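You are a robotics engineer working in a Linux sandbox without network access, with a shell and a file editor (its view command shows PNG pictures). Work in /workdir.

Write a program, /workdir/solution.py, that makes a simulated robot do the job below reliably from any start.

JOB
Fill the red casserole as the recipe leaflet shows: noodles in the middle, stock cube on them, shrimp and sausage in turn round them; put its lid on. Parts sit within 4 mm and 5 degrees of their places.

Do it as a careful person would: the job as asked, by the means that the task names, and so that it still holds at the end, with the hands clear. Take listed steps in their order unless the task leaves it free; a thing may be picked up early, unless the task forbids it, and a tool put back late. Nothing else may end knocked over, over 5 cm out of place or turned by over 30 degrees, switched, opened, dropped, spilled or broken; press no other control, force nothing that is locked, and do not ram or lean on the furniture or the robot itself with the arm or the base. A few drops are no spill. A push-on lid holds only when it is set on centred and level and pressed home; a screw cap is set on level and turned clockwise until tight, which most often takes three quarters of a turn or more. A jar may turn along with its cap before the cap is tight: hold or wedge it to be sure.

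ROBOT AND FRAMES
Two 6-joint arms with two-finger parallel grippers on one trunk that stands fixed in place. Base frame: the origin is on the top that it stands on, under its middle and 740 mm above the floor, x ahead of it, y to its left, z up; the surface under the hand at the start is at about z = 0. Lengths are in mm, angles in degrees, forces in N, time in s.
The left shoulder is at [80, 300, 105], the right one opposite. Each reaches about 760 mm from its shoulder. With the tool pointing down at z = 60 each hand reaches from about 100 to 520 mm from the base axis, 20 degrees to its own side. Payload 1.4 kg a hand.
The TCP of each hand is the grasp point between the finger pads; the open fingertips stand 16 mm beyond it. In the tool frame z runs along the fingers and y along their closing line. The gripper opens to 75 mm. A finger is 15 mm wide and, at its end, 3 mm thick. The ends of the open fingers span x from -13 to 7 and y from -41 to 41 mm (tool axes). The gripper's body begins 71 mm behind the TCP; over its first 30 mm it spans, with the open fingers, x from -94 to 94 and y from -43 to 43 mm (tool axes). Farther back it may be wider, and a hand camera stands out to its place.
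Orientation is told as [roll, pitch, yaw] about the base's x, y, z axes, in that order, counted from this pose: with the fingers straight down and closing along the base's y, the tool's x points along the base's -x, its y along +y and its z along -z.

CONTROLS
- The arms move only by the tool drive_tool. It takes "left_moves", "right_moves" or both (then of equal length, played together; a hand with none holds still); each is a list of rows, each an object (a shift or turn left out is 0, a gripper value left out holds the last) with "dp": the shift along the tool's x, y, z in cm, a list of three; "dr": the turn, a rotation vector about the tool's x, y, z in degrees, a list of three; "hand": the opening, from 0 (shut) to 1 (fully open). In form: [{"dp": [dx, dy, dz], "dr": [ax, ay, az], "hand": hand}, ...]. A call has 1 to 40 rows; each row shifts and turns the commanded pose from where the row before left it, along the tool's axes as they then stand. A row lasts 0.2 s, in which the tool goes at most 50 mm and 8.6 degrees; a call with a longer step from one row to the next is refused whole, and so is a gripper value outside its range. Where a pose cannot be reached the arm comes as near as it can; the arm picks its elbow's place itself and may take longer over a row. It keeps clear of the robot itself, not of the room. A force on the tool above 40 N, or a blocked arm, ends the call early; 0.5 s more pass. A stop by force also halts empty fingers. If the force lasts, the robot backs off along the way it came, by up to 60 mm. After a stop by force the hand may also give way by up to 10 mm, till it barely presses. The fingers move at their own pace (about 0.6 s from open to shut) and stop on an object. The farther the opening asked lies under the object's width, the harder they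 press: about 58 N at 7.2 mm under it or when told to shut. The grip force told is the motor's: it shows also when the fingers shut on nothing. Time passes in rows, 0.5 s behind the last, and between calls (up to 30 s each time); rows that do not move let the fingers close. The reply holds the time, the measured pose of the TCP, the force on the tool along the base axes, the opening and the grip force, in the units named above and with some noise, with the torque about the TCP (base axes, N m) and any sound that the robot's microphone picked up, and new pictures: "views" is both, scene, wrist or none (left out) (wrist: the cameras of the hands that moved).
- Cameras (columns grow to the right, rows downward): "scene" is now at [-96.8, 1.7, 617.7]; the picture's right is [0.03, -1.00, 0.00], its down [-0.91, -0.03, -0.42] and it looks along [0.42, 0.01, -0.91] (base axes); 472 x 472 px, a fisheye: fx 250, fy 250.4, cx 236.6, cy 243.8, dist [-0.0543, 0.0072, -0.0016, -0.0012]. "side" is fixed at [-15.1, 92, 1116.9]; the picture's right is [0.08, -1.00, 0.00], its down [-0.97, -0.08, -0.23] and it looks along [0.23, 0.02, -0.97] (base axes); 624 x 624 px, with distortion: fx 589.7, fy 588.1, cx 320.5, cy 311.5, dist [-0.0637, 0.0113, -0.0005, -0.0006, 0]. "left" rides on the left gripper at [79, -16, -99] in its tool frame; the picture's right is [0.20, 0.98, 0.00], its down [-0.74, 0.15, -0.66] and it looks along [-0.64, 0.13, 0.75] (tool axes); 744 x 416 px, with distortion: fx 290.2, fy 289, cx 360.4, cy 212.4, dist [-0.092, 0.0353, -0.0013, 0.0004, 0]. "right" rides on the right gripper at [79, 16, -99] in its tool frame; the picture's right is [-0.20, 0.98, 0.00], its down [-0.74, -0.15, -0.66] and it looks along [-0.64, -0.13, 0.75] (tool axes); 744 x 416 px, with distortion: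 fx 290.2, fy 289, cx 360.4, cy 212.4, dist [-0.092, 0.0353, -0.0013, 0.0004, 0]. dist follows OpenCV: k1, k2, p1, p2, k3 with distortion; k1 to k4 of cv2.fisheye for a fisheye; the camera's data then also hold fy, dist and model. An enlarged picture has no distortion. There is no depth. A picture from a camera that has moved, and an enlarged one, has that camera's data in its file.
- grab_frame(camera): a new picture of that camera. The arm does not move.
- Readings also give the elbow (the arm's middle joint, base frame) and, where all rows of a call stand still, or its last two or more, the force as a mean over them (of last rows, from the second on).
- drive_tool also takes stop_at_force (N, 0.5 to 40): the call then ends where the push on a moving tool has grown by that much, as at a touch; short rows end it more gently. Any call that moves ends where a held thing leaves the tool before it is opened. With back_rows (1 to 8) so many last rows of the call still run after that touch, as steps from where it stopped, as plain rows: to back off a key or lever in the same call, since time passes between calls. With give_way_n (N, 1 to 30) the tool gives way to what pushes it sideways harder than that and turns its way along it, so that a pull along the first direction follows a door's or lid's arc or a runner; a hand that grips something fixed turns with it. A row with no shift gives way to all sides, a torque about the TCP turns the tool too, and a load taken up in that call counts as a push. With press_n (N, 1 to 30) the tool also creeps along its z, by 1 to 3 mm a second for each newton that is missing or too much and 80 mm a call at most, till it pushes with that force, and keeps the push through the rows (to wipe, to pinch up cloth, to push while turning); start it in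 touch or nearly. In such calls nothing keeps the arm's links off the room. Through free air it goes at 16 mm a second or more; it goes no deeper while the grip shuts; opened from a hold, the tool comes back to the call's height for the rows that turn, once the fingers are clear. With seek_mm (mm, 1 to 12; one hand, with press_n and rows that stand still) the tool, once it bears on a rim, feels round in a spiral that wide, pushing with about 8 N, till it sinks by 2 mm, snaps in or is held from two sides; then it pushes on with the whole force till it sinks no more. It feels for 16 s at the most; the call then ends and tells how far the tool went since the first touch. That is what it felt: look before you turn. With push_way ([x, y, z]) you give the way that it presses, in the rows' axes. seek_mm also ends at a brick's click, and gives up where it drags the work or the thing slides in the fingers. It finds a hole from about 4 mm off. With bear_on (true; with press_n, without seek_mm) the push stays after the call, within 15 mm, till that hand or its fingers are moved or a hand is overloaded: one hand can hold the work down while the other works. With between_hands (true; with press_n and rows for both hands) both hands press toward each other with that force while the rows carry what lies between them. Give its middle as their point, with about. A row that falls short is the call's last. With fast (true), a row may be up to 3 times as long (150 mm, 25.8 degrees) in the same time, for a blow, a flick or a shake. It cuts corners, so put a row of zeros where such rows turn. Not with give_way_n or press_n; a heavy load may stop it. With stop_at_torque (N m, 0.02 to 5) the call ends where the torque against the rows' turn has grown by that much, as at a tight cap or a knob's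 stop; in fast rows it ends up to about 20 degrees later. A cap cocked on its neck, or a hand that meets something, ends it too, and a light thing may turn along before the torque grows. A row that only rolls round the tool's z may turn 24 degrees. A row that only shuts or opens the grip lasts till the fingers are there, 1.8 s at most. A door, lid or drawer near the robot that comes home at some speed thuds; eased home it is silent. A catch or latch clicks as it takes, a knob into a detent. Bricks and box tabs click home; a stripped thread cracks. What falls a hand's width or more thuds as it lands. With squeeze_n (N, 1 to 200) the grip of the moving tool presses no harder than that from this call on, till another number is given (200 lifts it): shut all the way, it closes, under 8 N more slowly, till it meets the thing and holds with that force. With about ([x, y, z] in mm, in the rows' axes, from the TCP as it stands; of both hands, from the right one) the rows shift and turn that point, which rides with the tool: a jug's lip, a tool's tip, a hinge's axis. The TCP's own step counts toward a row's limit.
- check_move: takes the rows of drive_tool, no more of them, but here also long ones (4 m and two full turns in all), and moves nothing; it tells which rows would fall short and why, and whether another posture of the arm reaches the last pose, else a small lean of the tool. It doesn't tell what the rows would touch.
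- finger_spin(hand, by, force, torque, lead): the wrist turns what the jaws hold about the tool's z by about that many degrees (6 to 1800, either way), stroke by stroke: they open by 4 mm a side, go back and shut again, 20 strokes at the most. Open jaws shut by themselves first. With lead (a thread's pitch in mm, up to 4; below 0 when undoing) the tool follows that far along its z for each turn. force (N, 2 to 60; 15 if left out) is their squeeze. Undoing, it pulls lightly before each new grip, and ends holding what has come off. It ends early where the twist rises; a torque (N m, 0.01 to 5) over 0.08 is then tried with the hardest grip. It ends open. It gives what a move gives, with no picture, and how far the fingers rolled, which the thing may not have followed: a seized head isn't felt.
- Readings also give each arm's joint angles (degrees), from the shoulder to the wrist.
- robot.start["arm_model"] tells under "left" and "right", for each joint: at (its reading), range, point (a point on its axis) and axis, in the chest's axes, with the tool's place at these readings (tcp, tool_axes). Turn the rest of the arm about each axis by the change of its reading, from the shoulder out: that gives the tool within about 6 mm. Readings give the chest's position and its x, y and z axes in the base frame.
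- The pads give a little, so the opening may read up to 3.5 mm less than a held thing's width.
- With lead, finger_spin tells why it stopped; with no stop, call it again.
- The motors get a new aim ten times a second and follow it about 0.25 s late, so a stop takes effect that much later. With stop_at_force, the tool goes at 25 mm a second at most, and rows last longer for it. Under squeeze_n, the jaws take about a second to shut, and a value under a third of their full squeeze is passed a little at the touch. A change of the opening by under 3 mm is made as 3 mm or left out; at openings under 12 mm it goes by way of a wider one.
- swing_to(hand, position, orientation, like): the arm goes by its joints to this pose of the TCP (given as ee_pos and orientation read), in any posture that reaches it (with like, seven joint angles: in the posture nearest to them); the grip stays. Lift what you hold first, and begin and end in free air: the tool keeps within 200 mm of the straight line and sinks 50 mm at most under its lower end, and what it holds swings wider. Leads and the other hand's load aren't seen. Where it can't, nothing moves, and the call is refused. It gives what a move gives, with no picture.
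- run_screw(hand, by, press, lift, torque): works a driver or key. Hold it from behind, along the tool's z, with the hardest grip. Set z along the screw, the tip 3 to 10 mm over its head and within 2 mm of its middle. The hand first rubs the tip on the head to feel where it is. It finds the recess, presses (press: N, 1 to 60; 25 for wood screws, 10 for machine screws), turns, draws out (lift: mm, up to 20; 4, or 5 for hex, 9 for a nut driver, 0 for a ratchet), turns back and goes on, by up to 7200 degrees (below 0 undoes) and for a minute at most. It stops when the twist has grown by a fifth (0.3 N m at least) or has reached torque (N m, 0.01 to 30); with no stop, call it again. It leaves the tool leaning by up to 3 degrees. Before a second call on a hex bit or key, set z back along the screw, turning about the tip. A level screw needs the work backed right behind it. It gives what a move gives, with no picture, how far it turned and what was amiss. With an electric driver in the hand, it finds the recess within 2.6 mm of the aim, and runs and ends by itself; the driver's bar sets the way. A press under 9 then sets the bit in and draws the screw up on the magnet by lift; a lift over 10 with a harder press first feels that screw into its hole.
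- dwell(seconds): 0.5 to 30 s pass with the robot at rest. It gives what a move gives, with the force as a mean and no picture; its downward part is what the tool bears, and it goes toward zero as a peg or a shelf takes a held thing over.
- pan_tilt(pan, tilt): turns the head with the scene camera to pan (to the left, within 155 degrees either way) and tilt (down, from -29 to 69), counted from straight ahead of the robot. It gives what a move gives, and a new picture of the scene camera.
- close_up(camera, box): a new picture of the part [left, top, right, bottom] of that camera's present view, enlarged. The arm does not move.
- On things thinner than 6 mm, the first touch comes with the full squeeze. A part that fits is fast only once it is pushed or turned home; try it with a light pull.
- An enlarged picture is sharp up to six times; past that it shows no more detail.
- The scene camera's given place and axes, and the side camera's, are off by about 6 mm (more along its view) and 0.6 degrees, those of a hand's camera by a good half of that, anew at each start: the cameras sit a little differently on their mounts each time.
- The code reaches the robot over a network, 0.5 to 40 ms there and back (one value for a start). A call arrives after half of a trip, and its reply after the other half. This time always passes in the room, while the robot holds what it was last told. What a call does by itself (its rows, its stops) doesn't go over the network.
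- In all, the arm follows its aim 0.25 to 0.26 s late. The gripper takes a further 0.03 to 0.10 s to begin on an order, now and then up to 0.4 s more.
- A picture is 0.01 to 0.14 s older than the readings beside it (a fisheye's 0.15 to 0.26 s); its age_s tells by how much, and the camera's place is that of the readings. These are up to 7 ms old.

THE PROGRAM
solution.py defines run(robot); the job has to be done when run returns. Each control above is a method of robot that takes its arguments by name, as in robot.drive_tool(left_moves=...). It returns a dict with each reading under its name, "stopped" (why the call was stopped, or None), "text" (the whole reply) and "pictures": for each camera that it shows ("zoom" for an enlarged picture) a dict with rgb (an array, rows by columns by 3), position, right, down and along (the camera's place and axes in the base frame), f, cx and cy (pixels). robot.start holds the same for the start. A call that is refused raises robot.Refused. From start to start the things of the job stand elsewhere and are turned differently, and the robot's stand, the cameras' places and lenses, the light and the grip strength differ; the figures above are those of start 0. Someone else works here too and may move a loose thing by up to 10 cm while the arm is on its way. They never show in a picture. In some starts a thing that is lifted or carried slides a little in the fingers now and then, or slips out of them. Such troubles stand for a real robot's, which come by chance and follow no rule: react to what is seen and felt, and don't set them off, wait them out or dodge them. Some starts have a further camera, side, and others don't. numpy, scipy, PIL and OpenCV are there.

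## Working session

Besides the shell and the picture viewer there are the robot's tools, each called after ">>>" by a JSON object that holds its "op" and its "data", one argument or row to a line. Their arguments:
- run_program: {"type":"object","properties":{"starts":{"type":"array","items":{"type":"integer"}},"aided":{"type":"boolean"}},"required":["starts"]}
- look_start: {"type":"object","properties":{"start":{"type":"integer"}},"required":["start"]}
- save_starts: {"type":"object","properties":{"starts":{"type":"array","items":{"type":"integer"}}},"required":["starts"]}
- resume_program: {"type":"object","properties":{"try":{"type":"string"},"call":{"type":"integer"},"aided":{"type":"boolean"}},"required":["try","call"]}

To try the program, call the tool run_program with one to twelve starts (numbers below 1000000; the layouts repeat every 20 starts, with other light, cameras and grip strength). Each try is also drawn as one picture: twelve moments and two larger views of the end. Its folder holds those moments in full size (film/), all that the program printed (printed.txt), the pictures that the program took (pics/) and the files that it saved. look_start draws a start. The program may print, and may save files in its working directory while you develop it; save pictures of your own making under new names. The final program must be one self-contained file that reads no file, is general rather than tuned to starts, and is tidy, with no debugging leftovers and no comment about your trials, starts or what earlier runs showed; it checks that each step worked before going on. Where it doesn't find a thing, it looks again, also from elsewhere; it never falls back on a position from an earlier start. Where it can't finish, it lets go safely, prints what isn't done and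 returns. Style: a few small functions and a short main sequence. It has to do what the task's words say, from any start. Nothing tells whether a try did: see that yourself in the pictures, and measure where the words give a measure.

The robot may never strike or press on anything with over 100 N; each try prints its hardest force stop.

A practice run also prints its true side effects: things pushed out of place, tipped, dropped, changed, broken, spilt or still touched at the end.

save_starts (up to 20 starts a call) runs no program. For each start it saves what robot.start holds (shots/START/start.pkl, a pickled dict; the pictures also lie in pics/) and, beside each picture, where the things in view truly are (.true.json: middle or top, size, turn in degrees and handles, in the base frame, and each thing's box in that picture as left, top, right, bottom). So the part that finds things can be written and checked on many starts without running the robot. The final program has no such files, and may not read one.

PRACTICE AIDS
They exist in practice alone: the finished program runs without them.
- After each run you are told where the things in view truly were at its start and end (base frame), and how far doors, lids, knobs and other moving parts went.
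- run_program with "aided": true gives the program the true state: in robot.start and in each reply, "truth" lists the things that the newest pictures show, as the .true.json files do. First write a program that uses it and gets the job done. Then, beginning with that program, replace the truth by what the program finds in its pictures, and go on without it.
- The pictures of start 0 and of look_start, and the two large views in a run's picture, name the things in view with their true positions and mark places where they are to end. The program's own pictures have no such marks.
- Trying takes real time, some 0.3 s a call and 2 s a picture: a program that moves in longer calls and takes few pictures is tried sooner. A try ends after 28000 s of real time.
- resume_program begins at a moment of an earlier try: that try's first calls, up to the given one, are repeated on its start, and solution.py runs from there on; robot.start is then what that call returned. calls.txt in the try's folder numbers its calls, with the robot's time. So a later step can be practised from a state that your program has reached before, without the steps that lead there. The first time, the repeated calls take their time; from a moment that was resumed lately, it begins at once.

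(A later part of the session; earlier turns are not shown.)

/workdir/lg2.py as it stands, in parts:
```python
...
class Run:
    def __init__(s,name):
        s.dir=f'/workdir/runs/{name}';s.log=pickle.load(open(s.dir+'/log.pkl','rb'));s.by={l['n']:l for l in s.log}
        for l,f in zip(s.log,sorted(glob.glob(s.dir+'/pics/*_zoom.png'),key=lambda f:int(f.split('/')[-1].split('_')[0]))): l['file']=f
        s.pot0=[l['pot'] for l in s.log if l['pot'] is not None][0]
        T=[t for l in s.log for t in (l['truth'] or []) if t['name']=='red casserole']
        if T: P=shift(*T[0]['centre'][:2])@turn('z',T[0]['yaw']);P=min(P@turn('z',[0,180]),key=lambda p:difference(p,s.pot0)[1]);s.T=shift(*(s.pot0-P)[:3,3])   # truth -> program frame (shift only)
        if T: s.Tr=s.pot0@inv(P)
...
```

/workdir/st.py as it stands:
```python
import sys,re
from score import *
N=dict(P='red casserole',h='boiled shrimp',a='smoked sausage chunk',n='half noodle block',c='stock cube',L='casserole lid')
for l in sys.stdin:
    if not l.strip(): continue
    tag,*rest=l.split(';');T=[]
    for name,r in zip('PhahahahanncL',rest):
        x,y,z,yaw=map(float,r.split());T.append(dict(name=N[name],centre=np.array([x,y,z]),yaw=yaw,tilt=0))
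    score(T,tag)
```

View /workdir/runs/034_start205/film.png

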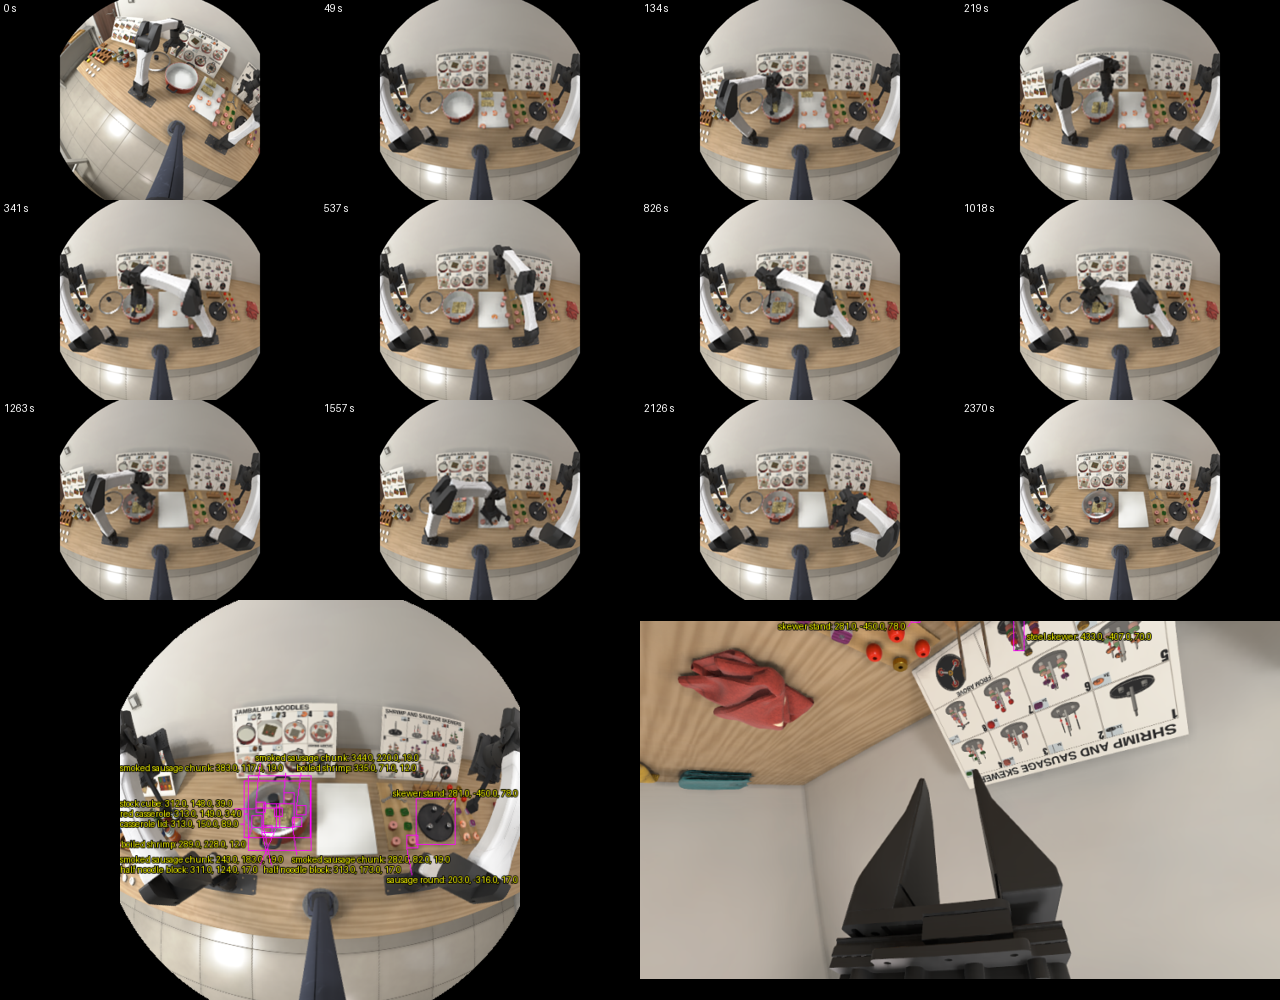

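>>> {"op": "run_program", "data": {
  "starts": [212,213,214,215,216,217,218,219,1235,4476,90317,561278]
}}

```text
start 212: the program ran to its end; ended at 1404 s after 1006 calls; force stops 0; side effects: none; picture: runs/035_start212/film.png
truly, at the start (base frame, mm): red casserole middle [354.0, 193.0, 34.0], turned -89.0 degrees; boiled shrimp middle [267.0, 17.0, 16.0], turned -70.0 degrees; smoked sausage chunk middle [212.0, -114.0, 18.0], turned -11.0 degrees; boiled shrimp middle [262.0, -45.0, 16.0], turned 10.0 degrees; smoked sausage chunk middle [324.0, -115.0, 23.0], turned -40.0 degrees; boiled shrimp middle [324.0, 19.0, 16.0], turned 90.0 degrees; smoked sausage chunk middle [411.0, -114.0, 23.0], turned 173.0 degrees; boiled shrimp middle [346.0, -55.0, 16.0], turned -100.0 degrees; smoked sausage chunk middle [520.0, -92.0, 23.0], turned 173.0 degrees; half noodle block middle [404.0, -8.0, 21.0], turned -3.0 degrees; half noodle block middle [497.0, 13.0, 21.0], turned -168.0 degrees; stock cube middle [600.0, -104.0, 10.0], turned -61.0 degrees; casserole lid middle [352.0, 459.0, 29.0], turned -87.0 degrees; green pepper square middle [377.0, -266.0, 11.0], turned -81.0 degrees; steel skewer middle [483.0, -357.0, 70.0], turned -90.0 degrees; small wooden board middle [376.0, -235.0, 3.0], turned -90.0 degrees
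truly, at the end (base frame, mm): red casserole middle [355.0, 193.0, 34.0], turned -89.0 degrees; boiled shrimp middle [279.0, 164.0, 12.0], turned 86.0 degrees; smoked sausage chunk middle [383.0, 264.0, 19.0], turned -146.0 degrees; boiled shrimp middle [431.0, 220.0, 12.0], turned -95.0 degrees; smoked sausage chunk middle [426.0, 165.0, 19.0], turned -33.0 degrees; boiled shrimp middle [326.0, 269.0, 12.0], turned -3.0 degrees; smoked sausage chunk middle [326.0, 122.0, 19.0], turned 143.0 degrees; boiled shrimp middle [383.0, 117.0, 12.0], turned 176.0 degrees; smoked sausage chunk middle [283.0, 221.0, 19.0], turned -22.0 degrees; half noodle block middle [356.0, 216.0, 17.0], turned 89.0 degrees; half noodle block middle [355.0, 168.0, 17.0], turned -90.0 degrees; stock cube middle [355.0, 193.0, 39.0], turned 2.0 degrees; casserole lid middle [353.0, 192.0, 89.0], turned -130.0 degrees; skewer stand middle [331.0, -400.0, 78.0], turned -90.0 degrees; curled shrimp middle [256.0, -535.0, 13.0], turned -99.0 degrees; sausage round middle [253.0, -266.0, 17.0], turned -90.0 degrees
Looking again: the right arm was stopped: stopped in row 7 (right hand): the held thing left the tool; the commanded pose is now the measured one
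The casserole is filled and its lid is on.

start 213: the program ran to its end; ended at 1588 s after 1116 calls; force stops 0; side effects: none; picture: runs/035_start213/film.png
truly, at the start (base frame, mm): red casserole middle [330.0, 189.0, 34.0], turned -90.0 degrees; boiled shrimp middle [178.0, 38.0, 16.0], turned -91.0 degrees; smoked sausage chunk middle [558.0, -57.0, 14.0], turned -95.0 degrees; boiled shrimp middle [212.0, -45.0, 16.0], turned 10.0 degrees; smoked sausage chunk middle [333.0, -126.0, 23.0], turned -85.0 degrees; boiled shrimp middle [274.0, 19.0, 16.0], turned 90.0 degrees; smoked sausage chunk middle [191.0, -113.0, 23.0], turned 53.0 degrees; boiled shrimp middle [276.0, -56.0, 16.0], turned 170.0 degrees; smoked sausage chunk middle [406.0, -115.0, 23.0], turned 60.0 degrees; half noodle block middle [354.0, -8.0, 21.0], turned -3.0 degrees; half noodle block middle [436.0, -8.0, 21.0], turned 3.0 degrees; stock cube middle [510.0, -90.0, 10.0], turned 52.0 degrees; casserole lid middle [368.0, 450.0, 29.0], turned -90.0 degrees; steel skewer middle [433.0, -357.0, 70.0], turned -90.0 degrees; three-armed spreader middle [419.0, -235.0, 14.0], turned -90.0 degrees; steel skewer middle [432.0, -402.0, 70.0], turned -90.0 degrees
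truly, at the end (base frame, mm): red casserole middle [330.0, 189.0, 34.0], turned -90.0 degrees; boiled shrimp middle [254.0, 161.0, 12.0], turned 87.0 degrees; smoked sausage chunk middle [300.0, 119.0, 19.0], turned 165.0 degrees; boiled shrimp middle [301.0, 267.0, 12.0], turned -5.0 degrees; smoked sausage chunk middle [259.0, 219.0, 19.0], turned 45.0 degrees; boiled shrimp middle [405.0, 215.0, 12.0], turned -95.0 degrees; smoked sausage chunk middle [358.0, 260.0, 19.0], turned 120.0 degrees; boiled shrimp middle [355.0, 113.0, 12.0], turned 177.0 degrees; smoked sausage chunk middle [399.0, 160.0, 19.0], turned 97.0 degrees; half noodle block middle [328.0, 215.0, 17.0], turned 88.0 degrees; half noodle block middle [329.0, 166.0, 17.0], turned 89.0 degrees; stock cube middle [331.0, 188.0, 39.0], turned 91.0 degrees; casserole lid middle [329.0, 189.0, 89.0], turned -151.0 degrees; steel skewer middle [432.0, -402.0, 70.0], turned -90.0 degrees; skewer stand middle [281.0, -400.0, 78.0], turned -90.0 degrees; steel skewer middle [432.0, -444.0, 70.0], turned -90.0 degrees
Looking again: the left arm was stopped: stopped in row 11 (left hand): the held thing left the tool; the commanded pose is now the measured one
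Looking again: the sausage sits too badly in the fingers
The casserole is filled and its lid is on.

start 214: the program ran to its end; ended at 1203 s after 816 calls; force stops 0; side effects: none; picture: runs/035_start214/film.png
truly, at the start (base frame, mm): red casserole middle [298.0, 47.0, 34.0], turned -93.0 degrees; boiled shrimp middle [165.0, -205.0, 11.0], turned 83.0 degrees; smoked sausage chunk middle [161.0, -289.0, 18.0], turned 154.0 degrees; boiled shrimp middle [525.0, -275.0, 7.0], turned 177.0 degrees; smoked sausage chunk middle [258.0, -275.0, 23.0], turned 10.0 degrees; boiled shrimp middle [274.0, -131.0, 16.0], turned 90.0 degrees; smoked sausage chunk middle [340.0, -265.0, 23.0], turned 10.0 degrees; boiled shrimp middle [282.0, -196.0, 16.0], turned -127.0 degrees; smoked sausage chunk middle [406.0, -265.0, 23.0], turned 60.0 degrees; half noodle block middle [354.0, -158.0, 21.0], turned -3.0 degrees; half noodle block middle [436.0, -158.0, 21.0], turned 3.0 degrees; stock cube middle [561.0, -211.0, 10.0], turned 48.0 degrees; casserole lid middle [341.0, 298.0, 29.0], turned -89.0 degrees; three-armed spreader middle [419.0, -385.0, 14.0], turned -90.0 degrees; green pepper square middle [327.0, -354.0, 11.0], turned -90.0 degrees; small wooden board middle [326.0, -385.0, 3.0], turned -90.0 degrees
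truly, at the end (base frame, mm): red casserole middle [298.0, 46.0, 34.0], turned -93.0 degrees; boiled shrimp middle [376.0, 67.0, 12.0], turned -101.0 degrees; smoked sausage chunk middle [263.0, -25.0, 19.0], turned 105.0 degrees; boiled shrimp middle [322.0, -31.0, 12.0], turned 173.0 degrees; smoked sausage chunk middle [332.0, 115.0, 19.0], turned 13.0 degrees; boiled shrimp middle [222.0, 23.0, 12.0], turned 82.0 degrees; smoked sausage chunk middle [368.0, 12.0, 19.0], turned 40.0 degrees; boiled shrimp middle [276.0, 124.0, 12.0], turned -8.0 degrees; smoked sausage chunk middle [231.0, 78.0, 19.0], turned -39.0 degrees; half noodle block middle [297.0, 24.0, 17.0], turned -96.0 degrees; half noodle block middle [301.0, 72.0, 17.0], turned -94.0 degrees; stock cube middle [300.0, 47.0, 39.0], turned 87.0 degrees; casserole lid middle [297.0, 48.0, 89.0], turned -136.0 degrees; pepper jar middle [281.0, 475.0, 40.0], turned -65.0 degrees; cayenne jar middle [201.0, 475.0, 40.0], turned -90.0 degrees; sausage round middle [203.0, -416.0, 17.0], turned -90.0 degrees
Looking again: the shrimp sits too badly in the fingers
Looking again: the right arm has no free way
The casserole is filled and its lid is on.

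start 215: the program ran to its end; ended at 1444 s after 1028 calls; force stops 0; side effects: none; picture: runs/035_start215/film.png
truly, at the start (base frame, mm): red casserole middle [321.0, 100.0, 34.0], turned -90.0 degrees; boiled shrimp middle [176.0, -56.0, 16.0], turned 13.0 degrees; smoked sausage chunk middle [198.0, -222.0, 23.0], turned -87.0 degrees; boiled shrimp middle [270.0, -235.0, 16.0], turned 15.0 degrees; smoked sausage chunk middle [569.0, -176.0, 14.0], turned 178.0 degrees; boiled shrimp middle [255.0, -84.0, 16.0], turned 93.0 degrees; smoked sausage chunk middle [547.0, -227.0, 14.0], turned -174.0 degrees; boiled shrimp middle [262.0, -159.0, 16.0], turned 173.0 degrees; smoked sausage chunk middle [395.0, -210.0, 23.0], turned 63.0 degrees; half noodle block middle [332.0, -117.0, 21.0], turned -180.0 degrees; half noodle block middle [419.0, -101.0, 21.0], turned 6.0 degrees; stock cube middle [337.0, -204.0, 19.0], turned -78.0 degrees; casserole lid middle [327.0, 359.0, 29.0], turned -94.0 degrees; three-armed spreader middle [419.0, -335.0, 14.0], turned -90.0 degrees; green pepper square middle [327.0, -304.0, 11.0], turned -90.0 degrees; small wooden board middle [326.0, -335.0, 3.0], turned -90.0 degrees
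truly, at the end (base frame, mm): red casserole middle [321.0, 100.0, 34.0], turned -90.0 degrees; boiled shrimp middle [294.0, 176.0, 12.0], turned -6.0 degrees; smoked sausage chunk middle [252.0, 131.0, 19.0], turned -102.0 degrees; boiled shrimp middle [400.0, 126.0, 12.0], turned -94.0 degrees; smoked sausage chunk middle [291.0, 29.0, 19.0], turned -64.0 degrees; boiled shrimp middle [245.0, 72.0, 12.0], turned 85.0 degrees; smoked sausage chunk middle [393.0, 69.0, 19.0], turned 169.0 degrees; boiled shrimp middle [351.0, 24.0, 12.0], turned 176.0 degrees; smoked sausage chunk middle [351.0, 171.0, 19.0], turned 179.0 degrees; half noodle block middle [321.0, 76.0, 17.0], turned 90.0 degrees; half noodle block middle [322.0, 125.0, 17.0], turned -87.0 degrees; stock cube middle [321.0, 100.0, 39.0], turned 0.0 degrees; casserole lid middle [321.0, 101.0, 89.0], turned -166.0 degrees; sausage round middle [203.0, -366.0, 17.0], turned -90.0 degrees; pepper jar middle [281.0, 525.0, 40.0], turned -65.0 degrees; cayenne jar middle [201.0, 525.0, 40.0], turned -90.0 degrees
The casserole is filled and its lid is on.

start 216: the program ran to its end; ended at 1772 s after 1198 calls; force stops 0; side effects: none; picture: runs/035_start216/film.png
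truly, at the start (base frame, mm): red casserole middle [330.0, 146.0, 34.0], turned -90.0 degrees; boiled shrimp middle [220.0, -12.0, 14.0], turned 163.0 degrees; smoked sausage chunk middle [212.0, -179.0, 18.0], turned 70.0 degrees; boiled shrimp middle [262.0, -95.0, 16.0], turned 10.0 degrees; smoked sausage chunk middle [324.0, -165.0, 23.0], turned -40.0 degrees; boiled shrimp middle [324.0, -31.0, 16.0], turned 90.0 degrees; smoked sausage chunk middle [397.0, -192.0, 23.0], turned 124.0 degrees; boiled shrimp middle [326.0, -106.0, 16.0], turned 170.0 degrees; smoked sausage chunk middle [528.0, -204.0, 18.0], turned 42.0 degrees; half noodle block middle [404.0, -58.0, 21.0], turned -3.0 degrees; half noodle block middle [502.0, -66.0, 21.0], turned -172.0 degrees; stock cube middle [575.0, -124.0, 10.0], turned -138.0 degrees; casserole lid middle [402.0, 411.0, 29.0], turned -88.0 degrees; green pepper square middle [377.0, -316.0, 11.0], turned -81.0 degrees; green pepper square middle [377.0, -254.0, 11.0], turned -90.0 degrees; small wooden board middle [376.0, -285.0, 3.0], turned -90.0 degrees
truly, at the end (base frame, mm): red casserole middle [330.0, 146.0, 34.0], turned -90.0 degrees; boiled shrimp middle [304.0, 222.0, 12.0], turned -5.0 degrees; smoked sausage chunk middle [360.0, 219.0, 19.0], turned -92.0 degrees; boiled shrimp middle [255.0, 119.0, 12.0], turned 84.0 degrees; smoked sausage chunk middle [402.0, 116.0, 19.0], turned -135.0 degrees; boiled shrimp middle [405.0, 173.0, 12.0], turned -97.0 degrees; smoked sausage chunk middle [299.0, 76.0, 19.0], turned -133.0 degrees; boiled shrimp middle [356.0, 70.0, 12.0], turned 174.0 degrees; smoked sausage chunk middle [261.0, 177.0, 19.0], turned -154.0 degrees; half noodle block middle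 [330.0, 171.0, 17.0], turned 88.0 degrees; half noodle block middle [329.0, 125.0, 17.0], turned -92.0 degrees; stock cube middle [331.0, 145.0, 39.0], turned -89.0 degrees; casserole lid middle [329.0, 146.0, 89.0], turned -161.0 degrees; sausage round middle [253.0, -316.0, 17.0], turned -90.0 degrees; skewer stand middle [331.0, -450.0, 78.0], turned -90.0 degrees; cayenne jar middle [251.0, 575.0, 40.0], turned -90.0 degrees
Looking again: the left hand does not get down
Looking again: the fingers have no room beside the shrimp
Looking again: the right hand does not get down
Looking again: the stock cube is not where it was
Looking again: the left arm was stopped: stopped in row 7 (left hand): the held thing left the tool; the commanded pose is now the measured one
The casserole is filled and its lid is on.

start 217: the program ran to its end; ended at 1091 s after 759 calls; force stops 0; side effects: none; picture: runs/035_start217/film.png
truly, at the start (base frame, mm): red casserole middle [354.0, 153.0, 34.0], turned -90.0 degrees; boiled shrimp middle [231.0, -14.0, 16.0], turned -136.0 degrees; smoked sausage chunk middle [248.0, -214.0, 19.0], turned 24.0 degrees; boiled shrimp middle [262.0, -95.0, 16.0], turned 10.0 degrees; smoked sausage chunk middle [574.0, -131.0, 14.0], turned -87.0 degrees; boiled shrimp middle [324.0, -31.0, 16.0], turned 90.0 degrees; smoked sausage chunk middle [454.0, -178.0, 23.0], turned -43.0 degrees; boiled shrimp middle [326.0, -106.0, 16.0], turned 170.0 degrees; smoked sausage chunk middle [650.0, -168.0, 14.0], turned 77.0 degrees; half noodle block middle [404.0, -58.0, 21.0], turned -3.0 degrees; half noodle block middle [486.0, -58.0, 21.0], turned 3.0 degrees; stock cube middle [591.0, -184.0, 10.0], turned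 31.0 degrees; casserole lid middle [351.0, 407.0, 29.0], turned -85.0 degrees; green pepper square middle [377.0, -316.0, 11.0], turned -81.0 degrees; green pepper square middle [377.0, -254.0, 11.0], turned -90.0 degrees; small wooden board middle [376.0, -285.0, 3.0], turned -90.0 degrees
truly, at the end (base frame, mm): red casserole middle [354.0, 153.0, 34.0], turned -90.0 degrees; boiled shrimp middle [382.0, 76.0, 12.0], turned 173.0 degrees; smoked sausage chunk middle [326.0, 81.0, 19.0], turned 71.0 degrees; boiled shrimp middle [278.0, 127.0, 12.0], turned 87.0 degrees; smoked sausage chunk middle [425.0, 123.0, 19.0], turned -105.0 degrees; boiled shrimp middle [328.0, 230.0, 12.0], turned -5.0 degrees; smoked sausage chunk middle [383.0, 223.0, 19.0], turned 61.0 degrees; boiled shrimp middle [431.0, 181.0, 12.0], turned -95.0 degrees; smoked sausage chunk middle [283.0, 183.0, 19.0], turned -150.0 degrees; half noodle block middle [353.0, 178.0, 17.0], turned 90.0 degrees; half noodle block middle [356.0, 131.0, 17.0], turned -92.0 degrees; stock cube middle [356.0, 153.0, 39.0], turned 90.0 degrees; casserole lid middle [353.0, 154.0, 89.0], turned -129.0 degrees; sausage round middle [253.0, -316.0, 17.0], turned -90.0 degrees; skewer stand middle [331.0, -450.0, 78.0], turned -90.0 degrees; green pepper square middle [315.0, -316.0, 11.0], turned -99.0 degrees
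Looking again: the fingers missed the sausage
The casserole is filled and its lid is on.

start 218: the program ran to its end; ended at 1398 s after 950 calls; force stops 0; side effects: none; picture: runs/035_start218/film.png
truly, at the start (base frame, mm): red casserole middle [365.0, 44.0, 34.0], turned -88.0 degrees; boiled shrimp middle [243.0, -128.0, 16.0], turned -84.0 degrees; smoked sausage chunk middle [201.0, -281.0, 17.0], turned -4.0 degrees; boiled shrimp middle [220.0, -195.0, 13.0], turned 94.0 degrees; smoked sausage chunk middle [675.0, -167.0, 14.0], turned -154.0 degrees; boiled shrimp middle [324.0, -131.0, 16.0], turned 90.0 degrees; smoked sausage chunk middle [378.0, -291.0, 23.0], turned 39.0 degrees; boiled shrimp middle [293.0, -203.0, 16.0], turned 69.0 degrees; smoked sausage chunk middle [293.0, -290.0, 23.0], turned -76.0 degrees; half noodle block middle [404.0, -158.0, 21.0], turned -3.0 degrees; half noodle block middle [486.0, -158.0, 21.0], turned 3.0 degrees; stock cube middle [424.0, -239.0, 19.0], turned 68.0 degrees; casserole lid middle [387.0, 303.0, 29.0], turned -84.0 degrees; green pepper square middle [377.0, -354.0, 11.0], turned -90.0 degrees; sausage round middle [315.0, -354.0, 17.0], turned -81.0 degrees; small wooden board middle [376.0, -385.0, 3.0], turned -90.0 degrees
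truly, at the end (base frame, mm): red casserole middle [365.0, 44.0, 34.0], turned -88.0 degrees; boiled shrimp middle [335.0, 119.0, 12.0], turned -3.0 degrees; smoked sausage chunk middle [338.0, -28.0, 19.0], turned -67.0 degrees; boiled shrimp middle [441.0, 73.0, 12.0], turned -92.0 degrees; smoked sausage chunk middle [437.0, 18.0, 19.0], turned -163.0 degrees; boiled shrimp middle [290.0, 16.0, 12.0], turned 89.0 degrees; smoked sausage chunk middle [390.0, 117.0, 19.0], turned 93.0 degrees; boiled shrimp middle [395.0, -33.0, 12.0], turned 176.0 degrees; smoked sausage chunk middle [291.0, 72.0, 19.0], turned -54.0 degrees; half noodle block middle [364.0, 21.0, 17.0], turned -87.0 degrees; half noodle block middle [366.0, 68.0, 17.0], turned -88.0 degrees; stock cube middle [364.0, 45.0, 39.0], turned -178.0 degrees; casserole lid middle [364.0, 43.0, 89.0], turned -132.0 degrees; cayenne jar middle [251.0, 475.0, 40.0], turned -90.0 degrees; sausage round middle [253.0, -416.0, 17.0], turned -90.0 degrees; pepper jar middle [331.0, 475.0, 40.0], turned -65.0 degrees
The casserole is filled and its lid is on.

start 219: the program ran to its end; ended at 1564 s after 1073 calls; force stops 0; side effects: none; picture: runs/035_start219/film.png
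truly, at the start (base frame, mm): red casserole middle [271.0, 150.0, 34.0], turned -90.0 degrees; boiled shrimp middle [343.0, -153.0, 16.0], turned -83.0 degrees; smoked sausage chunk middle [141.0, -213.0, 17.0], turned 174.0 degrees; boiled shrimp middle [141.0, -91.0, 16.0], turned 10.0 degrees; smoked sausage chunk middle [213.0, -214.0, 19.0], turned -11.0 degrees; boiled shrimp middle [203.0, -28.0, 16.0], turned 90.0 degrees; smoked sausage chunk middle [477.0, -124.0, 14.0], turned 105.0 degrees; boiled shrimp middle [206.0, -103.0, 16.0], turned 170.0 degrees; smoked sausage chunk middle [388.0, -63.0, 23.0], turned -62.0 degrees; half noodle block middle [284.0, -55.0, 21.0], turned -3.0 degrees; half noodle block middle [563.0, -144.0, 12.0], turned -82.0 degrees; stock cube middle [397.0, -180.0, 19.0], turned 54.0 degrees; casserole lid middle [316.0, 398.0, 29.0], turned -90.0 degrees; three-armed spreader middle [369.0, -285.0, 14.0], turned -90.0 degrees; steel skewer middle [383.0, -407.0, 70.0], turned -90.0 degrees; green pepper square middle [277.0, -316.0, 11.0], turned -81.0 degrees
truly, at the end (base frame, mm): red casserole middle [271.0, 150.0, 34.0], turned -90.0 degrees; boiled shrimp middle [349.0, 177.0, 12.0], turned -96.0 degrees; smoked sausage chunk middle [201.0, 181.0, 19.0], turned -23.0 degrees; boiled shrimp middle [244.0, 228.0, 12.0], turned -4.0 degrees; smoked sausage chunk middle [241.0, 81.0, 19.0], turned 89.0 degrees; boiled shrimp middle [193.0, 122.0, 12.0], turned 83.0 degrees; smoked sausage chunk middle [343.0, 118.0, 19.0], turned 103.0 degrees; boiled shrimp middle [299.0, 75.0, 12.0], turned 176.0 degrees; smoked sausage chunk middle [301.0, 221.0, 19.0], turned -65.0 degrees; half noodle block middle [272.0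, 127.0, 17.0], turned 90.0 degrees; half noodle block middle [271.0, 173.0, 17.0], turned 90.0 degrees; stock cube middle [272.0, 149.0, 39.0], turned 90.0 degrees; casserole lid middle [271.0, 149.0, 89.0], turned -151.0 degrees; steel skewer middle [383.0, -407.0, 70.0], turned -90.0 degrees; steel skewer middle [382.0, -452.0, 70.0], turned -90.0 degrees; steel skewer middle [382.0, -494.0, 70.0], turned -90.0 degrees
The casserole is filled and its lid is on.

start 1235: the program ran to its end; ended at 1463 s after 1032 calls; force stops 0; side effects: none; picture: runs/035_start1235/film.png
truly, at the start (base frame, mm): red casserole middle [321.0, 100.0, 34.0], turned -90.0 degrees; boiled shrimp middle [176.0, -56.0, 16.0], turned 13.0 degrees; smoked sausage chunk middle [198.0, -222.0, 23.0], turned -87.0 degrees; boiled shrimp middle [270.0, -235.0, 16.0], turned 15.0 degrees; smoked sausage chunk middle [569.0, -176.0, 14.0], turned 178.0 degrees; boiled shrimp middle [255.0, -84.0, 16.0], turned 93.0 degrees; smoked sausage chunk middle [547.0, -227.0, 14.0], turned -174.0 degrees; boiled shrimp middle [262.0, -159.0, 16.0], turned 173.0 degrees; smoked sausage chunk middle [395.0, -210.0, 23.0], turned 63.0 degrees; half noodle block middle [332.0, -117.0, 21.0], turned -180.0 degrees; half noodle block middle [419.0, -101.0, 21.0], turned 6.0 degrees; stock cube middle [337.0, -204.0, 19.0], turned -78.0 degrees; casserole lid middle [327.0, 359.0, 29.0], turned -94.0 degrees; three-armed spreader middle [419.0, -335.0, 14.0], turned -90.0 degrees; green pepper square middle [327.0, -304.0, 11.0], turned -90.0 degrees; small wooden board middle [326.0, -335.0, 3.0], turned -90.0 degrees
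truly, at the end (base frame, mm): red casserole middle [322.0, 101.0, 34.0], turned -90.0 degrees; boiled shrimp middle [399.0, 127.0, 12.0], turned -93.0 degrees; smoked sausage chunk middle [353.0, 172.0, 19.0], turned -104.0 degrees; boiled shrimp middle [351.0, 23.0, 12.0], turned 178.0 degrees; smoked sausage chunk middle [294.0, 30.0, 19.0], turned -62.0 degrees; boiled shrimp middle [296.0, 177.0, 12.0], turned -4.0 degrees; smoked sausage chunk middle [252.0, 132.0, 19.0], turned -31.0 degrees; boiled shrimp middle [247.0, 73.0, 12.0], turned 83.0 degrees; smoked sausage chunk middle [395.0, 73.0, 19.0], turned -20.0 degrees; half noodle block middle [324.0, 124.0, 17.0], turned -89.0 degrees; half noodle block middle [323.0, 78.0, 17.0], turned -90.0 degrees; stock cube middle [322.0, 101.0, 39.0], turned 1.0 degrees; casserole lid middle [320.0, 101.0, 89.0], turned -156.0 degrees; sausage round middle [203.0, -366.0, 17.0], turned -90.0 degrees; pepper jar middle [281.0, 525.0, 40.0], turned -65.0 degrees; green pepper square middle [265.0, -366.0, 11.0], turned -99.0 degrees
Looking again: the noodle block is not where it was
Looking again: the fingers have no room beside the shrimp
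Looking again: the fingers have no room beside the shrimp
The casserole is filled and its lid is on.

start 4476: the program ran to its end; ended at 1575 s after 1106 calls; force stops 0; side effects: none; picture: runs/035_start4476/film.png
truly, at the start (base frame, mm): red casserole middle [330.0, 146.0, 34.0], turned -90.0 degrees; boiled shrimp middle [220.0, -12.0, 14.0], turned 163.0 degrees; smoked sausage chunk middle [212.0, -179.0, 18.0], turned 70.0 degrees; boiled shrimp middle [262.0, -95.0, 16.0], turned 10.0 degrees; smoked sausage chunk middle [324.0, -165.0, 23.0], turned -40.0 degrees; boiled shrimp middle [324.0, -31.0, 16.0], turned 90.0 degrees; smoked sausage chunk middle [397.0, -192.0, 23.0], turned 124.0 degrees; boiled shrimp middle [326.0, -106.0, 16.0], turned 170.0 degrees; smoked sausage chunk middle [528.0, -204.0, 18.0], turned 42.0 degrees; half noodle block middle [404.0, -58.0, 21.0], turned -3.0 degrees; half noodle block middle [502.0, -66.0, 21.0], turned -172.0 degrees; stock cube middle [575.0, -124.0, 10.0], turned -138.0 degrees; casserole lid middle [402.0, 411.0, 29.0], turned -88.0 degrees; green pepper square middle [377.0, -316.0, 11.0], turned -81.0 degrees; green pepper square middle [377.0, -254.0, 11.0], turned -90.0 degrees; small wooden board middle [376.0, -285.0, 3.0], turned -90.0 degrees
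truly, at the end (base frame, mm): red casserole middle [330.0, 146.0, 34.0], turned -90.0 degrees; boiled shrimp middle [406.0, 171.0, 12.0], turned -93.0 degrees; smoked sausage chunk middle [301.0, 76.0, 19.0], turned -5.0 degrees; boiled shrimp middle [254.0, 118.0, 12.0], turned 86.0 degrees; smoked sausage chunk middle [403.0, 117.0, 19.0], turned -25.0 degrees; boiled shrimp middle [303.0, 221.0, 12.0], turned -5.0 degrees; smoked sausage chunk middle [359.0, 217.0, 19.0], turned -131.0 degrees; boiled shrimp middle [357.0, 69.0, 12.0], turned 174.0 degrees; smoked sausage chunk middle [258.0, 175.0, 19.0], turned -126.0 degrees; half noodle block middle [329.0, 169.0, 17.0], turned 91.0 degrees; half noodle block middle [329.0, 123.0, 17.0], turned -89.0 degrees; stock cube middle [329.0, 146.0, 39.0], turned -180.0 degrees; casserole lid middle [328.0, 145.0, 89.0], turned -125.0 degrees; sausage round middle [253.0, -316.0, 17.0], turned -90.0 degrees; skewer stand middle [331.0, -450.0, 78.0], turned -90.0 degrees; cayenne jar middle [251.0, 575.0, 40.0], turned -90.0 degrees
Looking again: the fingers have no room beside the shrimp
Looking again: the stock cube is not where it was
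Looking again: the right arm was stopped: it fell short
The casserole is filled and its lid is on.

start 90317: the program ran to its end; ended at 1629 s after 1158 calls; force stops 0; side effects: none; picture: runs/035_start90317/film.png
truly, at the start (base frame, mm): red casserole middle [354.0, 153.0, 34.0], turned -90.0 degrees; boiled shrimp middle [231.0, -14.0, 16.0], turned -136.0 degrees; smoked sausage chunk middle [248.0, -214.0, 19.0], turned 24.0 degrees; boiled shrimp middle [262.0, -95.0, 16.0], turned 10.0 degrees; smoked sausage chunk middle [574.0, -131.0, 14.0], turned -87.0 degrees; boiled shrimp middle [324.0, -31.0, 16.0], turned 90.0 degrees; smoked sausage chunk middle [454.0, -178.0, 23.0], turned -43.0 degrees; boiled shrimp middle [326.0, -106.0, 16.0], turned 170.0 degrees; smoked sausage chunk middle [650.0, -168.0, 14.0], turned 77.0 degrees; half noodle block middle [404.0, -58.0, 21.0], turned -3.0 degrees; half noodle block middle [486.0, -58.0, 21.0], turned 3.0 degrees; stock cube middle [591.0, -184.0, 10.0], turned 31.0 degrees; casserole lid middle [351.0, 407.0, 29.0], turned -85.0 degrees; green pepper square middle [377.0, -316.0, 11.0], turned -81.0 degrees; green pepper square middle [377.0, -254.0, 11.0], turned -90.0 degrees; small wooden board middle [376.0, -285.0, 3.0], turned -90.0 degrees
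truly, at the end (base frame, mm): red casserole middle [354.0, 153.0, 34.0], turned -90.0 degrees; boiled shrimp middle [380.0, 75.0, 12.0], turned 173.0 degrees; smoked sausage chunk middle [323.0, 82.0, 19.0], turned 63.0 degrees; boiled shrimp middle [278.0, 128.0, 12.0], turned 86.0 degrees; smoked sausage chunk middle [426.0, 126.0, 19.0], turned -67.0 degrees; boiled shrimp middle [328.0, 230.0, 12.0], turned -5.0 degrees; smoked sausage chunk middle [384.0, 226.0, 19.0], turned 48.0 degrees; boiled shrimp middle [431.0, 182.0, 12.0], turned -97.0 degrees; smoked sausage chunk middle [283.0, 180.0, 19.0], turned -168.0 degrees; half noodle block middle [356.0, 178.0, 17.0], turned 90.0 degrees; half noodle block middle [356.0, 128.0, 17.0], turned -90.0 degrees; stock cube middle [353.0, 153.0, 39.0], turned -180.0 degrees; casserole lid middle [354.0, 153.0, 89.0], turned -131.0 degrees; sausage round middle [253.0, -316.0, 17.0], turned -90.0 degrees; skewer stand middle [331.0, -450.0, 78.0], turned -90.0 degrees; cayenne jar middle [251.0, 575.0, 40.0], turned -90.0 degrees
Looking again: the noodle block is not where it was
Looking again: the left hand does not get down
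The casserole is filled and its lid is on.

start 561278: the program ran to its end; ended at 1485 s after 1008 calls; force stops 0; side effects: none; picture: runs/035_start561278/film.png
truly, at the start (base frame, mm): red casserole middle [365.0, 44.0, 34.0], turned -88.0 degrees; boiled shrimp middle [243.0, -128.0, 16.0], turned -84.0 degrees; smoked sausage chunk middle [201.0, -281.0, 17.0], turned -4.0 degrees; boiled shrimp middle [220.0, -195.0, 13.0], turned 94.0 degrees; smoked sausage chunk middle [675.0, -167.0, 14.0], turned -154.0 degrees; boiled shrimp middle [324.0, -131.0, 16.0], turned 90.0 degrees; smoked sausage chunk middle [378.0, -291.0, 23.0], turned 39.0 degrees; boiled shrimp middle [293.0, -203.0, 16.0], turned 69.0 degrees; smoked sausage chunk middle [293.0, -290.0, 23.0], turned -76.0 degrees; half noodle block middle [404.0, -158.0, 21.0], turned -3.0 degrees; half noodle block middle [486.0, -158.0, 21.0], turned 3.0 degrees; stock cube middle [424.0, -239.0, 19.0], turned 68.0 degrees; casserole lid middle [387.0, 303.0, 29.0], turned -84.0 degrees; green pepper square middle [377.0, -354.0, 11.0], turned -90.0 degrees; sausage round middle [315.0, -354.0, 17.0], turned -81.0 degrees; small wooden board middle [376.0, -385.0, 3.0], turned -90.0 degrees
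truly, at the end (base frame, mm): red casserole middle [365.0, 44.0, 34.0], turned -88.0 degrees; boiled shrimp middle [337.0, 119.0, 12.0], turned -5.0 degrees; smoked sausage chunk middle [337.0, -28.0, 19.0], turned -108.0 degrees; boiled shrimp middle [442.0, 75.0, 12.0], turned -91.0 degrees; smoked sausage chunk middle [436.0, 16.0, 19.0], turned -164.0 degrees; boiled shrimp middle [289.0, 15.0, 12.0], turned 86.0 degrees; smoked sausage chunk middle [293.0, 72.0, 19.0], turned 46.0 degrees; boiled shrimp middle [393.0, -34.0, 12.0], turned 176.0 degrees; smoked sausage chunk middle [391.0, 116.0, 19.0], turned 62.0 degrees; half noodle block middle [365.0, 21.0, 17.0], turned -88.0 degrees; half noodle block middle [364.0, 67.0, 17.0], turned -88.0 degrees; stock cube middle [366.0, 44.0, 39.0], turned 93.0 degrees; casserole lid middle [364.0, 45.0, 89.0], turned -125.0 degrees; cayenne jar middle [251.0, 475.0, 40.0], turned -90.0 degrees; sausage round middle [253.0, -416.0, 17.0], turned -90.0 degrees; sausage round middle [253.0, -354.0, 17.0], turned -99.0 degrees
The casserole is filled and its lid is on.
```

```bash
cd /workdir; python3 st.py <<'E'
212;355 193 34 -89;279 164 12 86;383 264 19 0;431 220 12 -95;426 165 19 0;326 269 12 -3;326 122 19 0;383 117 12 176;283 221 19 0;356 216 17 89;355 168 17 -90;355 193 39 2;353 192 89 0
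213;330 189 34 -90;254 161 12 87;300 119 19 0;301 267 12 -5;259 219 19 0;405 215 12 -95;358 260 19 0;355 113 12 177;399 160 19 0;328 215 17 88;329 166 17 89;331 188 39 91;329 189 89 0
214;298 46 34 -93;376 67 12 -101;263 -25 19 0;322 -31 12 173;332 115 19 0;222 23 12 82;368 12 19 0;276 124 12 -8;231 78 19 0;297 24 17 -96;301 72 17 -94;300 47 39 87;297 48 89 0
215;321 100 34 -90;294 176 12 -6;252 131 19 0;400 126 12 -94;291 29 19 0;245 72 12 85;393 69 19 0;351 24 12 176;351 171 19 0;321 76 17 90;322 125 17 -87;321 100 39 0;321 101 89 0
216;330 146 34 -90;304 222 12 -5;360 219 19 0;255 119 12 84;402 116 19 0;405 173 12 -97;299 76 19 0;356 70 12 174;261 177 19 0;330 171 17 88;329 125 17 -92;331 145 39 -89;329 146 89 0
217;354 153 34 -90;382 76 12 173;326 81 19 0;278 127 12 87;425 123 19 0;328 230 12 -5;383 223 19 0;431 181 12 -95;283 183 19 0;353 178 17 90;356 131 17 -92;356 153 39 90;353 154 89 0
218;365 44 34 -88;335 119 12 -3;338 -28 19 0;441 73 12 -92;437 18 19 0;290 16 12 89;390 117 19 0;395 -33 12 176;291 72 19 0;364 21 17 -87;366 68 17 -88;364 45 39 -178;364 43 89 0
219;271 150 34 -90;349 177 12 -96;201 181 19 0;244 228 12 -4;241 81 19 0;193 122 12 83;343 118 19 0;299 75 12 176;301 221 19 0;272 127 17 90;271 173 17 90;272 149 39 90;271 149 89 0
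1235;322 101 34 -90;399 127 12 -93;353 172 19 0;351 23 12 178;294 30 19 0;296 177 12 -4;252 132 19 0;247 73 12 83;395 73 19 0;324 124 17 -89;323 78 17 -90;322 101 39 1;320 101 89 0
4476;330 146 34 -90;406 171 12 -93;301 76 19 0;254 118 12 86;403 117 19 0;303 221 12 -5;359 217 19 0;357 69 12 174;258 175 19 0;329 169 17 91;329 123 17 -89;329 146 39 -180;328 145 89 0
90317;354 153 34 -90;380 75 12 173;323 82 19 0;278 128 12 86;426 126 19 0;328 230 12 -5;384 226 19 0;431 182 12 -97;283 180 19 0;356 178 17 90;356 128 17 -90;353 153 39 -180;354 153 89 0
561278;365 44 34 -88;337 119 12 -5;337 -28 19 0;442 75 12 -91;436 16 19 0;289 15 12 86;293 72 19 0;393 -34 12 176;391 116 19 0;365 21 17 -88;364 67 17 -88;366 44 39 93;364 45 89 0
E
cmp solution.py runs/035_start212/solution.py && cmp solution.py runs/034_start200/solution.py && echo same
grep -c "left the tool" runs/03[45]_*/printed.txt | grep -v ":0"; grep -h "missed\|too badly" runs/03[45]_*/printed.txt | sort | uniq -c
python3 - <<'E'
import cv2,glob,numpy as np
ims=[]
for d in sorted(glob.glob('/workdir/runs/035_*')):
    fs=sorted(glob.glob(d+'/pics/*_zoom.png'),key=lambda f:int(f.split('/')[-1].split('_')[0]))
    im=cv2.imread(fs[-2]);k=min(400/im.shape[1],300/im.shape[0]);m=cv2.resize(im,None,fx=k,fy=k,interpolation=cv2.INTER_AREA)[:300,:400]
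    t=np.zeros((300,400,3),np.uint8);t[:m.shape[0],:m.shape[1]]=m;cv2.putText(t,d.split('start')[1],(4,16),0,.55,(255,0,0),2);ims.append(t)
cv2.imwrite('/workdir/v/ends.png',np.vstack([np.hstack(ims[i:i+4]) for i in (0,4,8)]))
E
grep -n -i "trial\|earlier\|debug\|start [0-9]\|todo" solution.py
```

```text
212 no1.3/-1 no1.6/-2 sh1.4/0 sh0.6/2 sh0.6/1 sh0.5/1 sa0.5 sa0.5 sa0.5 sa1.1 st0.0/1 lid2.2 z89 t0
213 no1.3/-1 no3.0/-2 sh1.7/1 sh2.5/1 sh0.9/3 sh2.1/3 sa2.0 sa1.3 sa0.7 sa1.2 st1.4/1 lid1.0 z89 t0
214 no1.8/-3 no2.8/-1 sh2.1/-2 sh1.1/1 sh1.6/1 sh1.1/2 sa1.2 sa1.1 sa2.6 sa2.6 st2.2/0 lid2.2 z89 t0
215 no0.2/0 no1.6/3 sh2.9/2 sh0.3/0 sh0.9/1 sh2.9/2 sa2.0 sa0.7 sa2.6 sa0.7 st0.0/0 lid1.0 z89 t0
216 no3.0/-2 no1.2/-2 sh1.3/-1 sh1.1/1 sh1.3/0 sh1.1/0 sa1.2 sa2.1 sa2.6 sa2.0 st1.4/1 lid1.0 z89 t0
217 no2.7/-2 no1.6/0 sh1.1/1 sh1.3/1 sh1.1/3 sh1.1/-1 sa0.7 sa1.0 sa0.7 sa1.6 st2.0/0 lid1.4 z89 t0
218 no2.0/1 no1.8/0 sh1.0/2 sh0.4/1 sh1.8/3 sh1.7/0 sa0.8 sa2.1 sa2.3 sa0.2 st1.4/0 lid1.4 z89 t0
219 no1.3/0 no0.8/0 sh1.7/0 sh1.7/2 sh1.9/-1 sh1.6/2 sa2.9 sa0.7 sa2.0 sa2.1 st1.4/0 lid1.0 z89 t0
1235 no1.3/0 no2.2/1 sh1.3/3 sh1.1/2 sh1.6/-1 sh2.5/4 sa2.4 sa1.7 sa2.0 sa1.3 st0.0/1 lid2.0 z89 t0
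4476 no1.3/1 no1.3/1 sh2.1/3 sh1.3/1 sh0.9/2 sh0.7/0 sa2.0 sa0.3 sa1.0 sa1.0 st1.0/0 lid2.2 z89 t0
90317 no2.3/0 no2.3/0 sh2.0/-1 sh1.3/1 sh2.1/2 sh2.0/-1 sa2.5 sa2.1 sa2.3 sa1.7 st1.0/0 lid0.0 z89 t0
561278 no1.1/0 no0.8/0 sh2.1/3 sh1.8/-1 sh1.0/0 sh3.2/0 sa1.5 sa0.8 sa1.2 sa1.2 st1.0/1 lid1.4 z89 t0
same
runs/034_start201/printed.txt:1
runs/034_start204/printed.txt:1
runs/034_start205/printed.txt:4
runs/035_start212/printed.txt:1
runs/035_start213/printed.txt:1
runs/035_start216/printed.txt:1
      1 Looking again: the fingers missed the sausage
      1 Looking again: the sausage sits too badly in the fingers
      3 Looking again: the shrimp sits too badly in the fingers
```

View /workdir/v/ends.png

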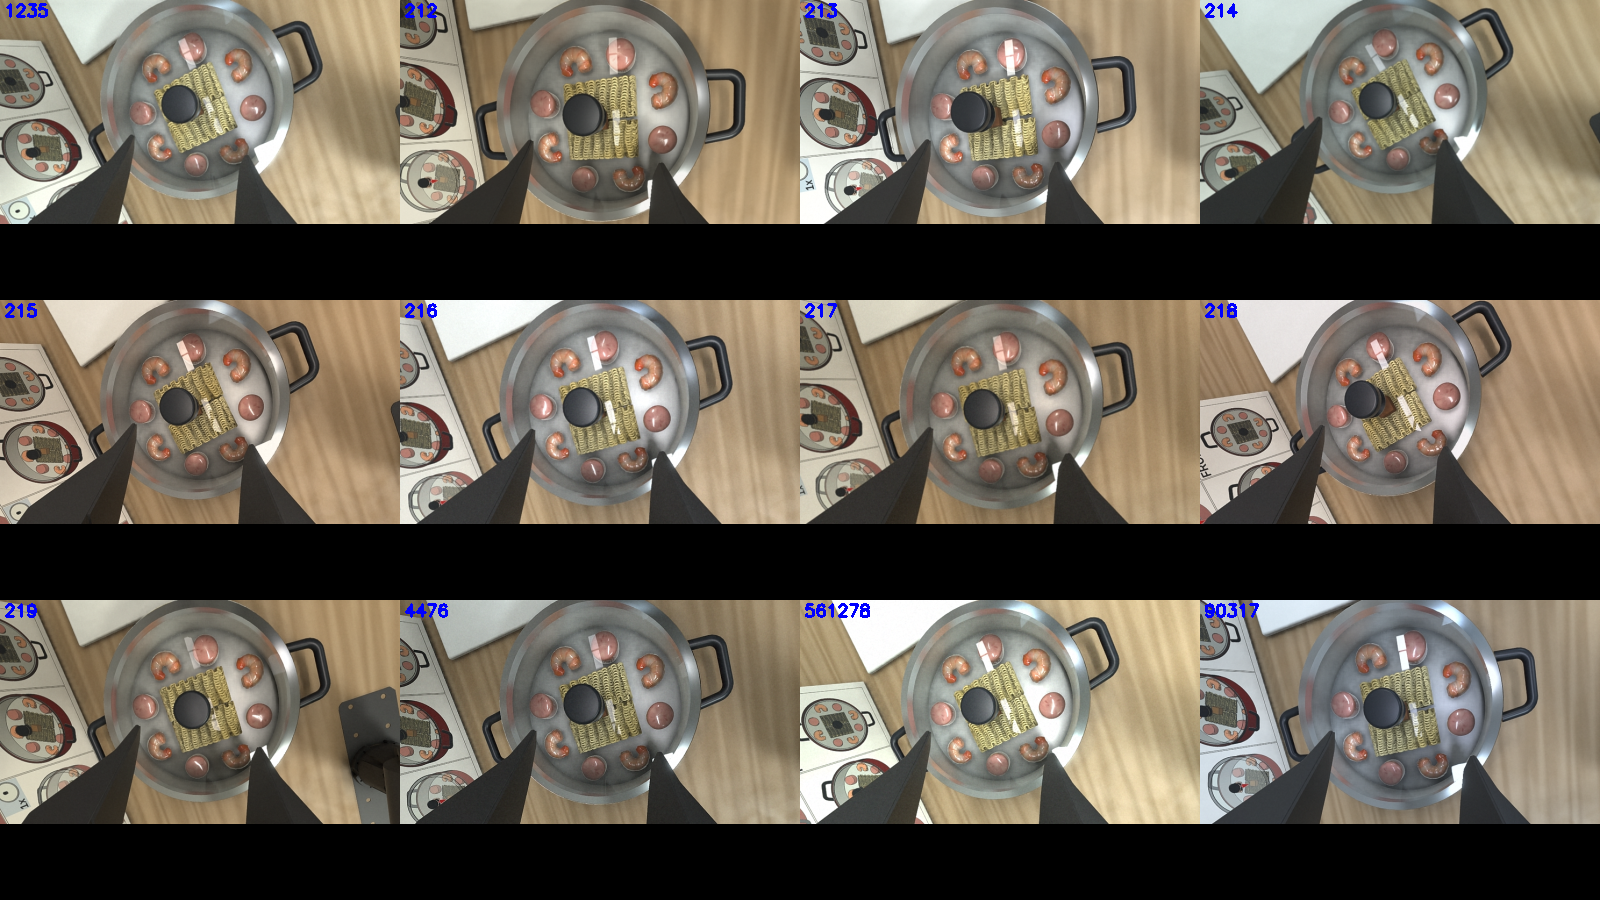

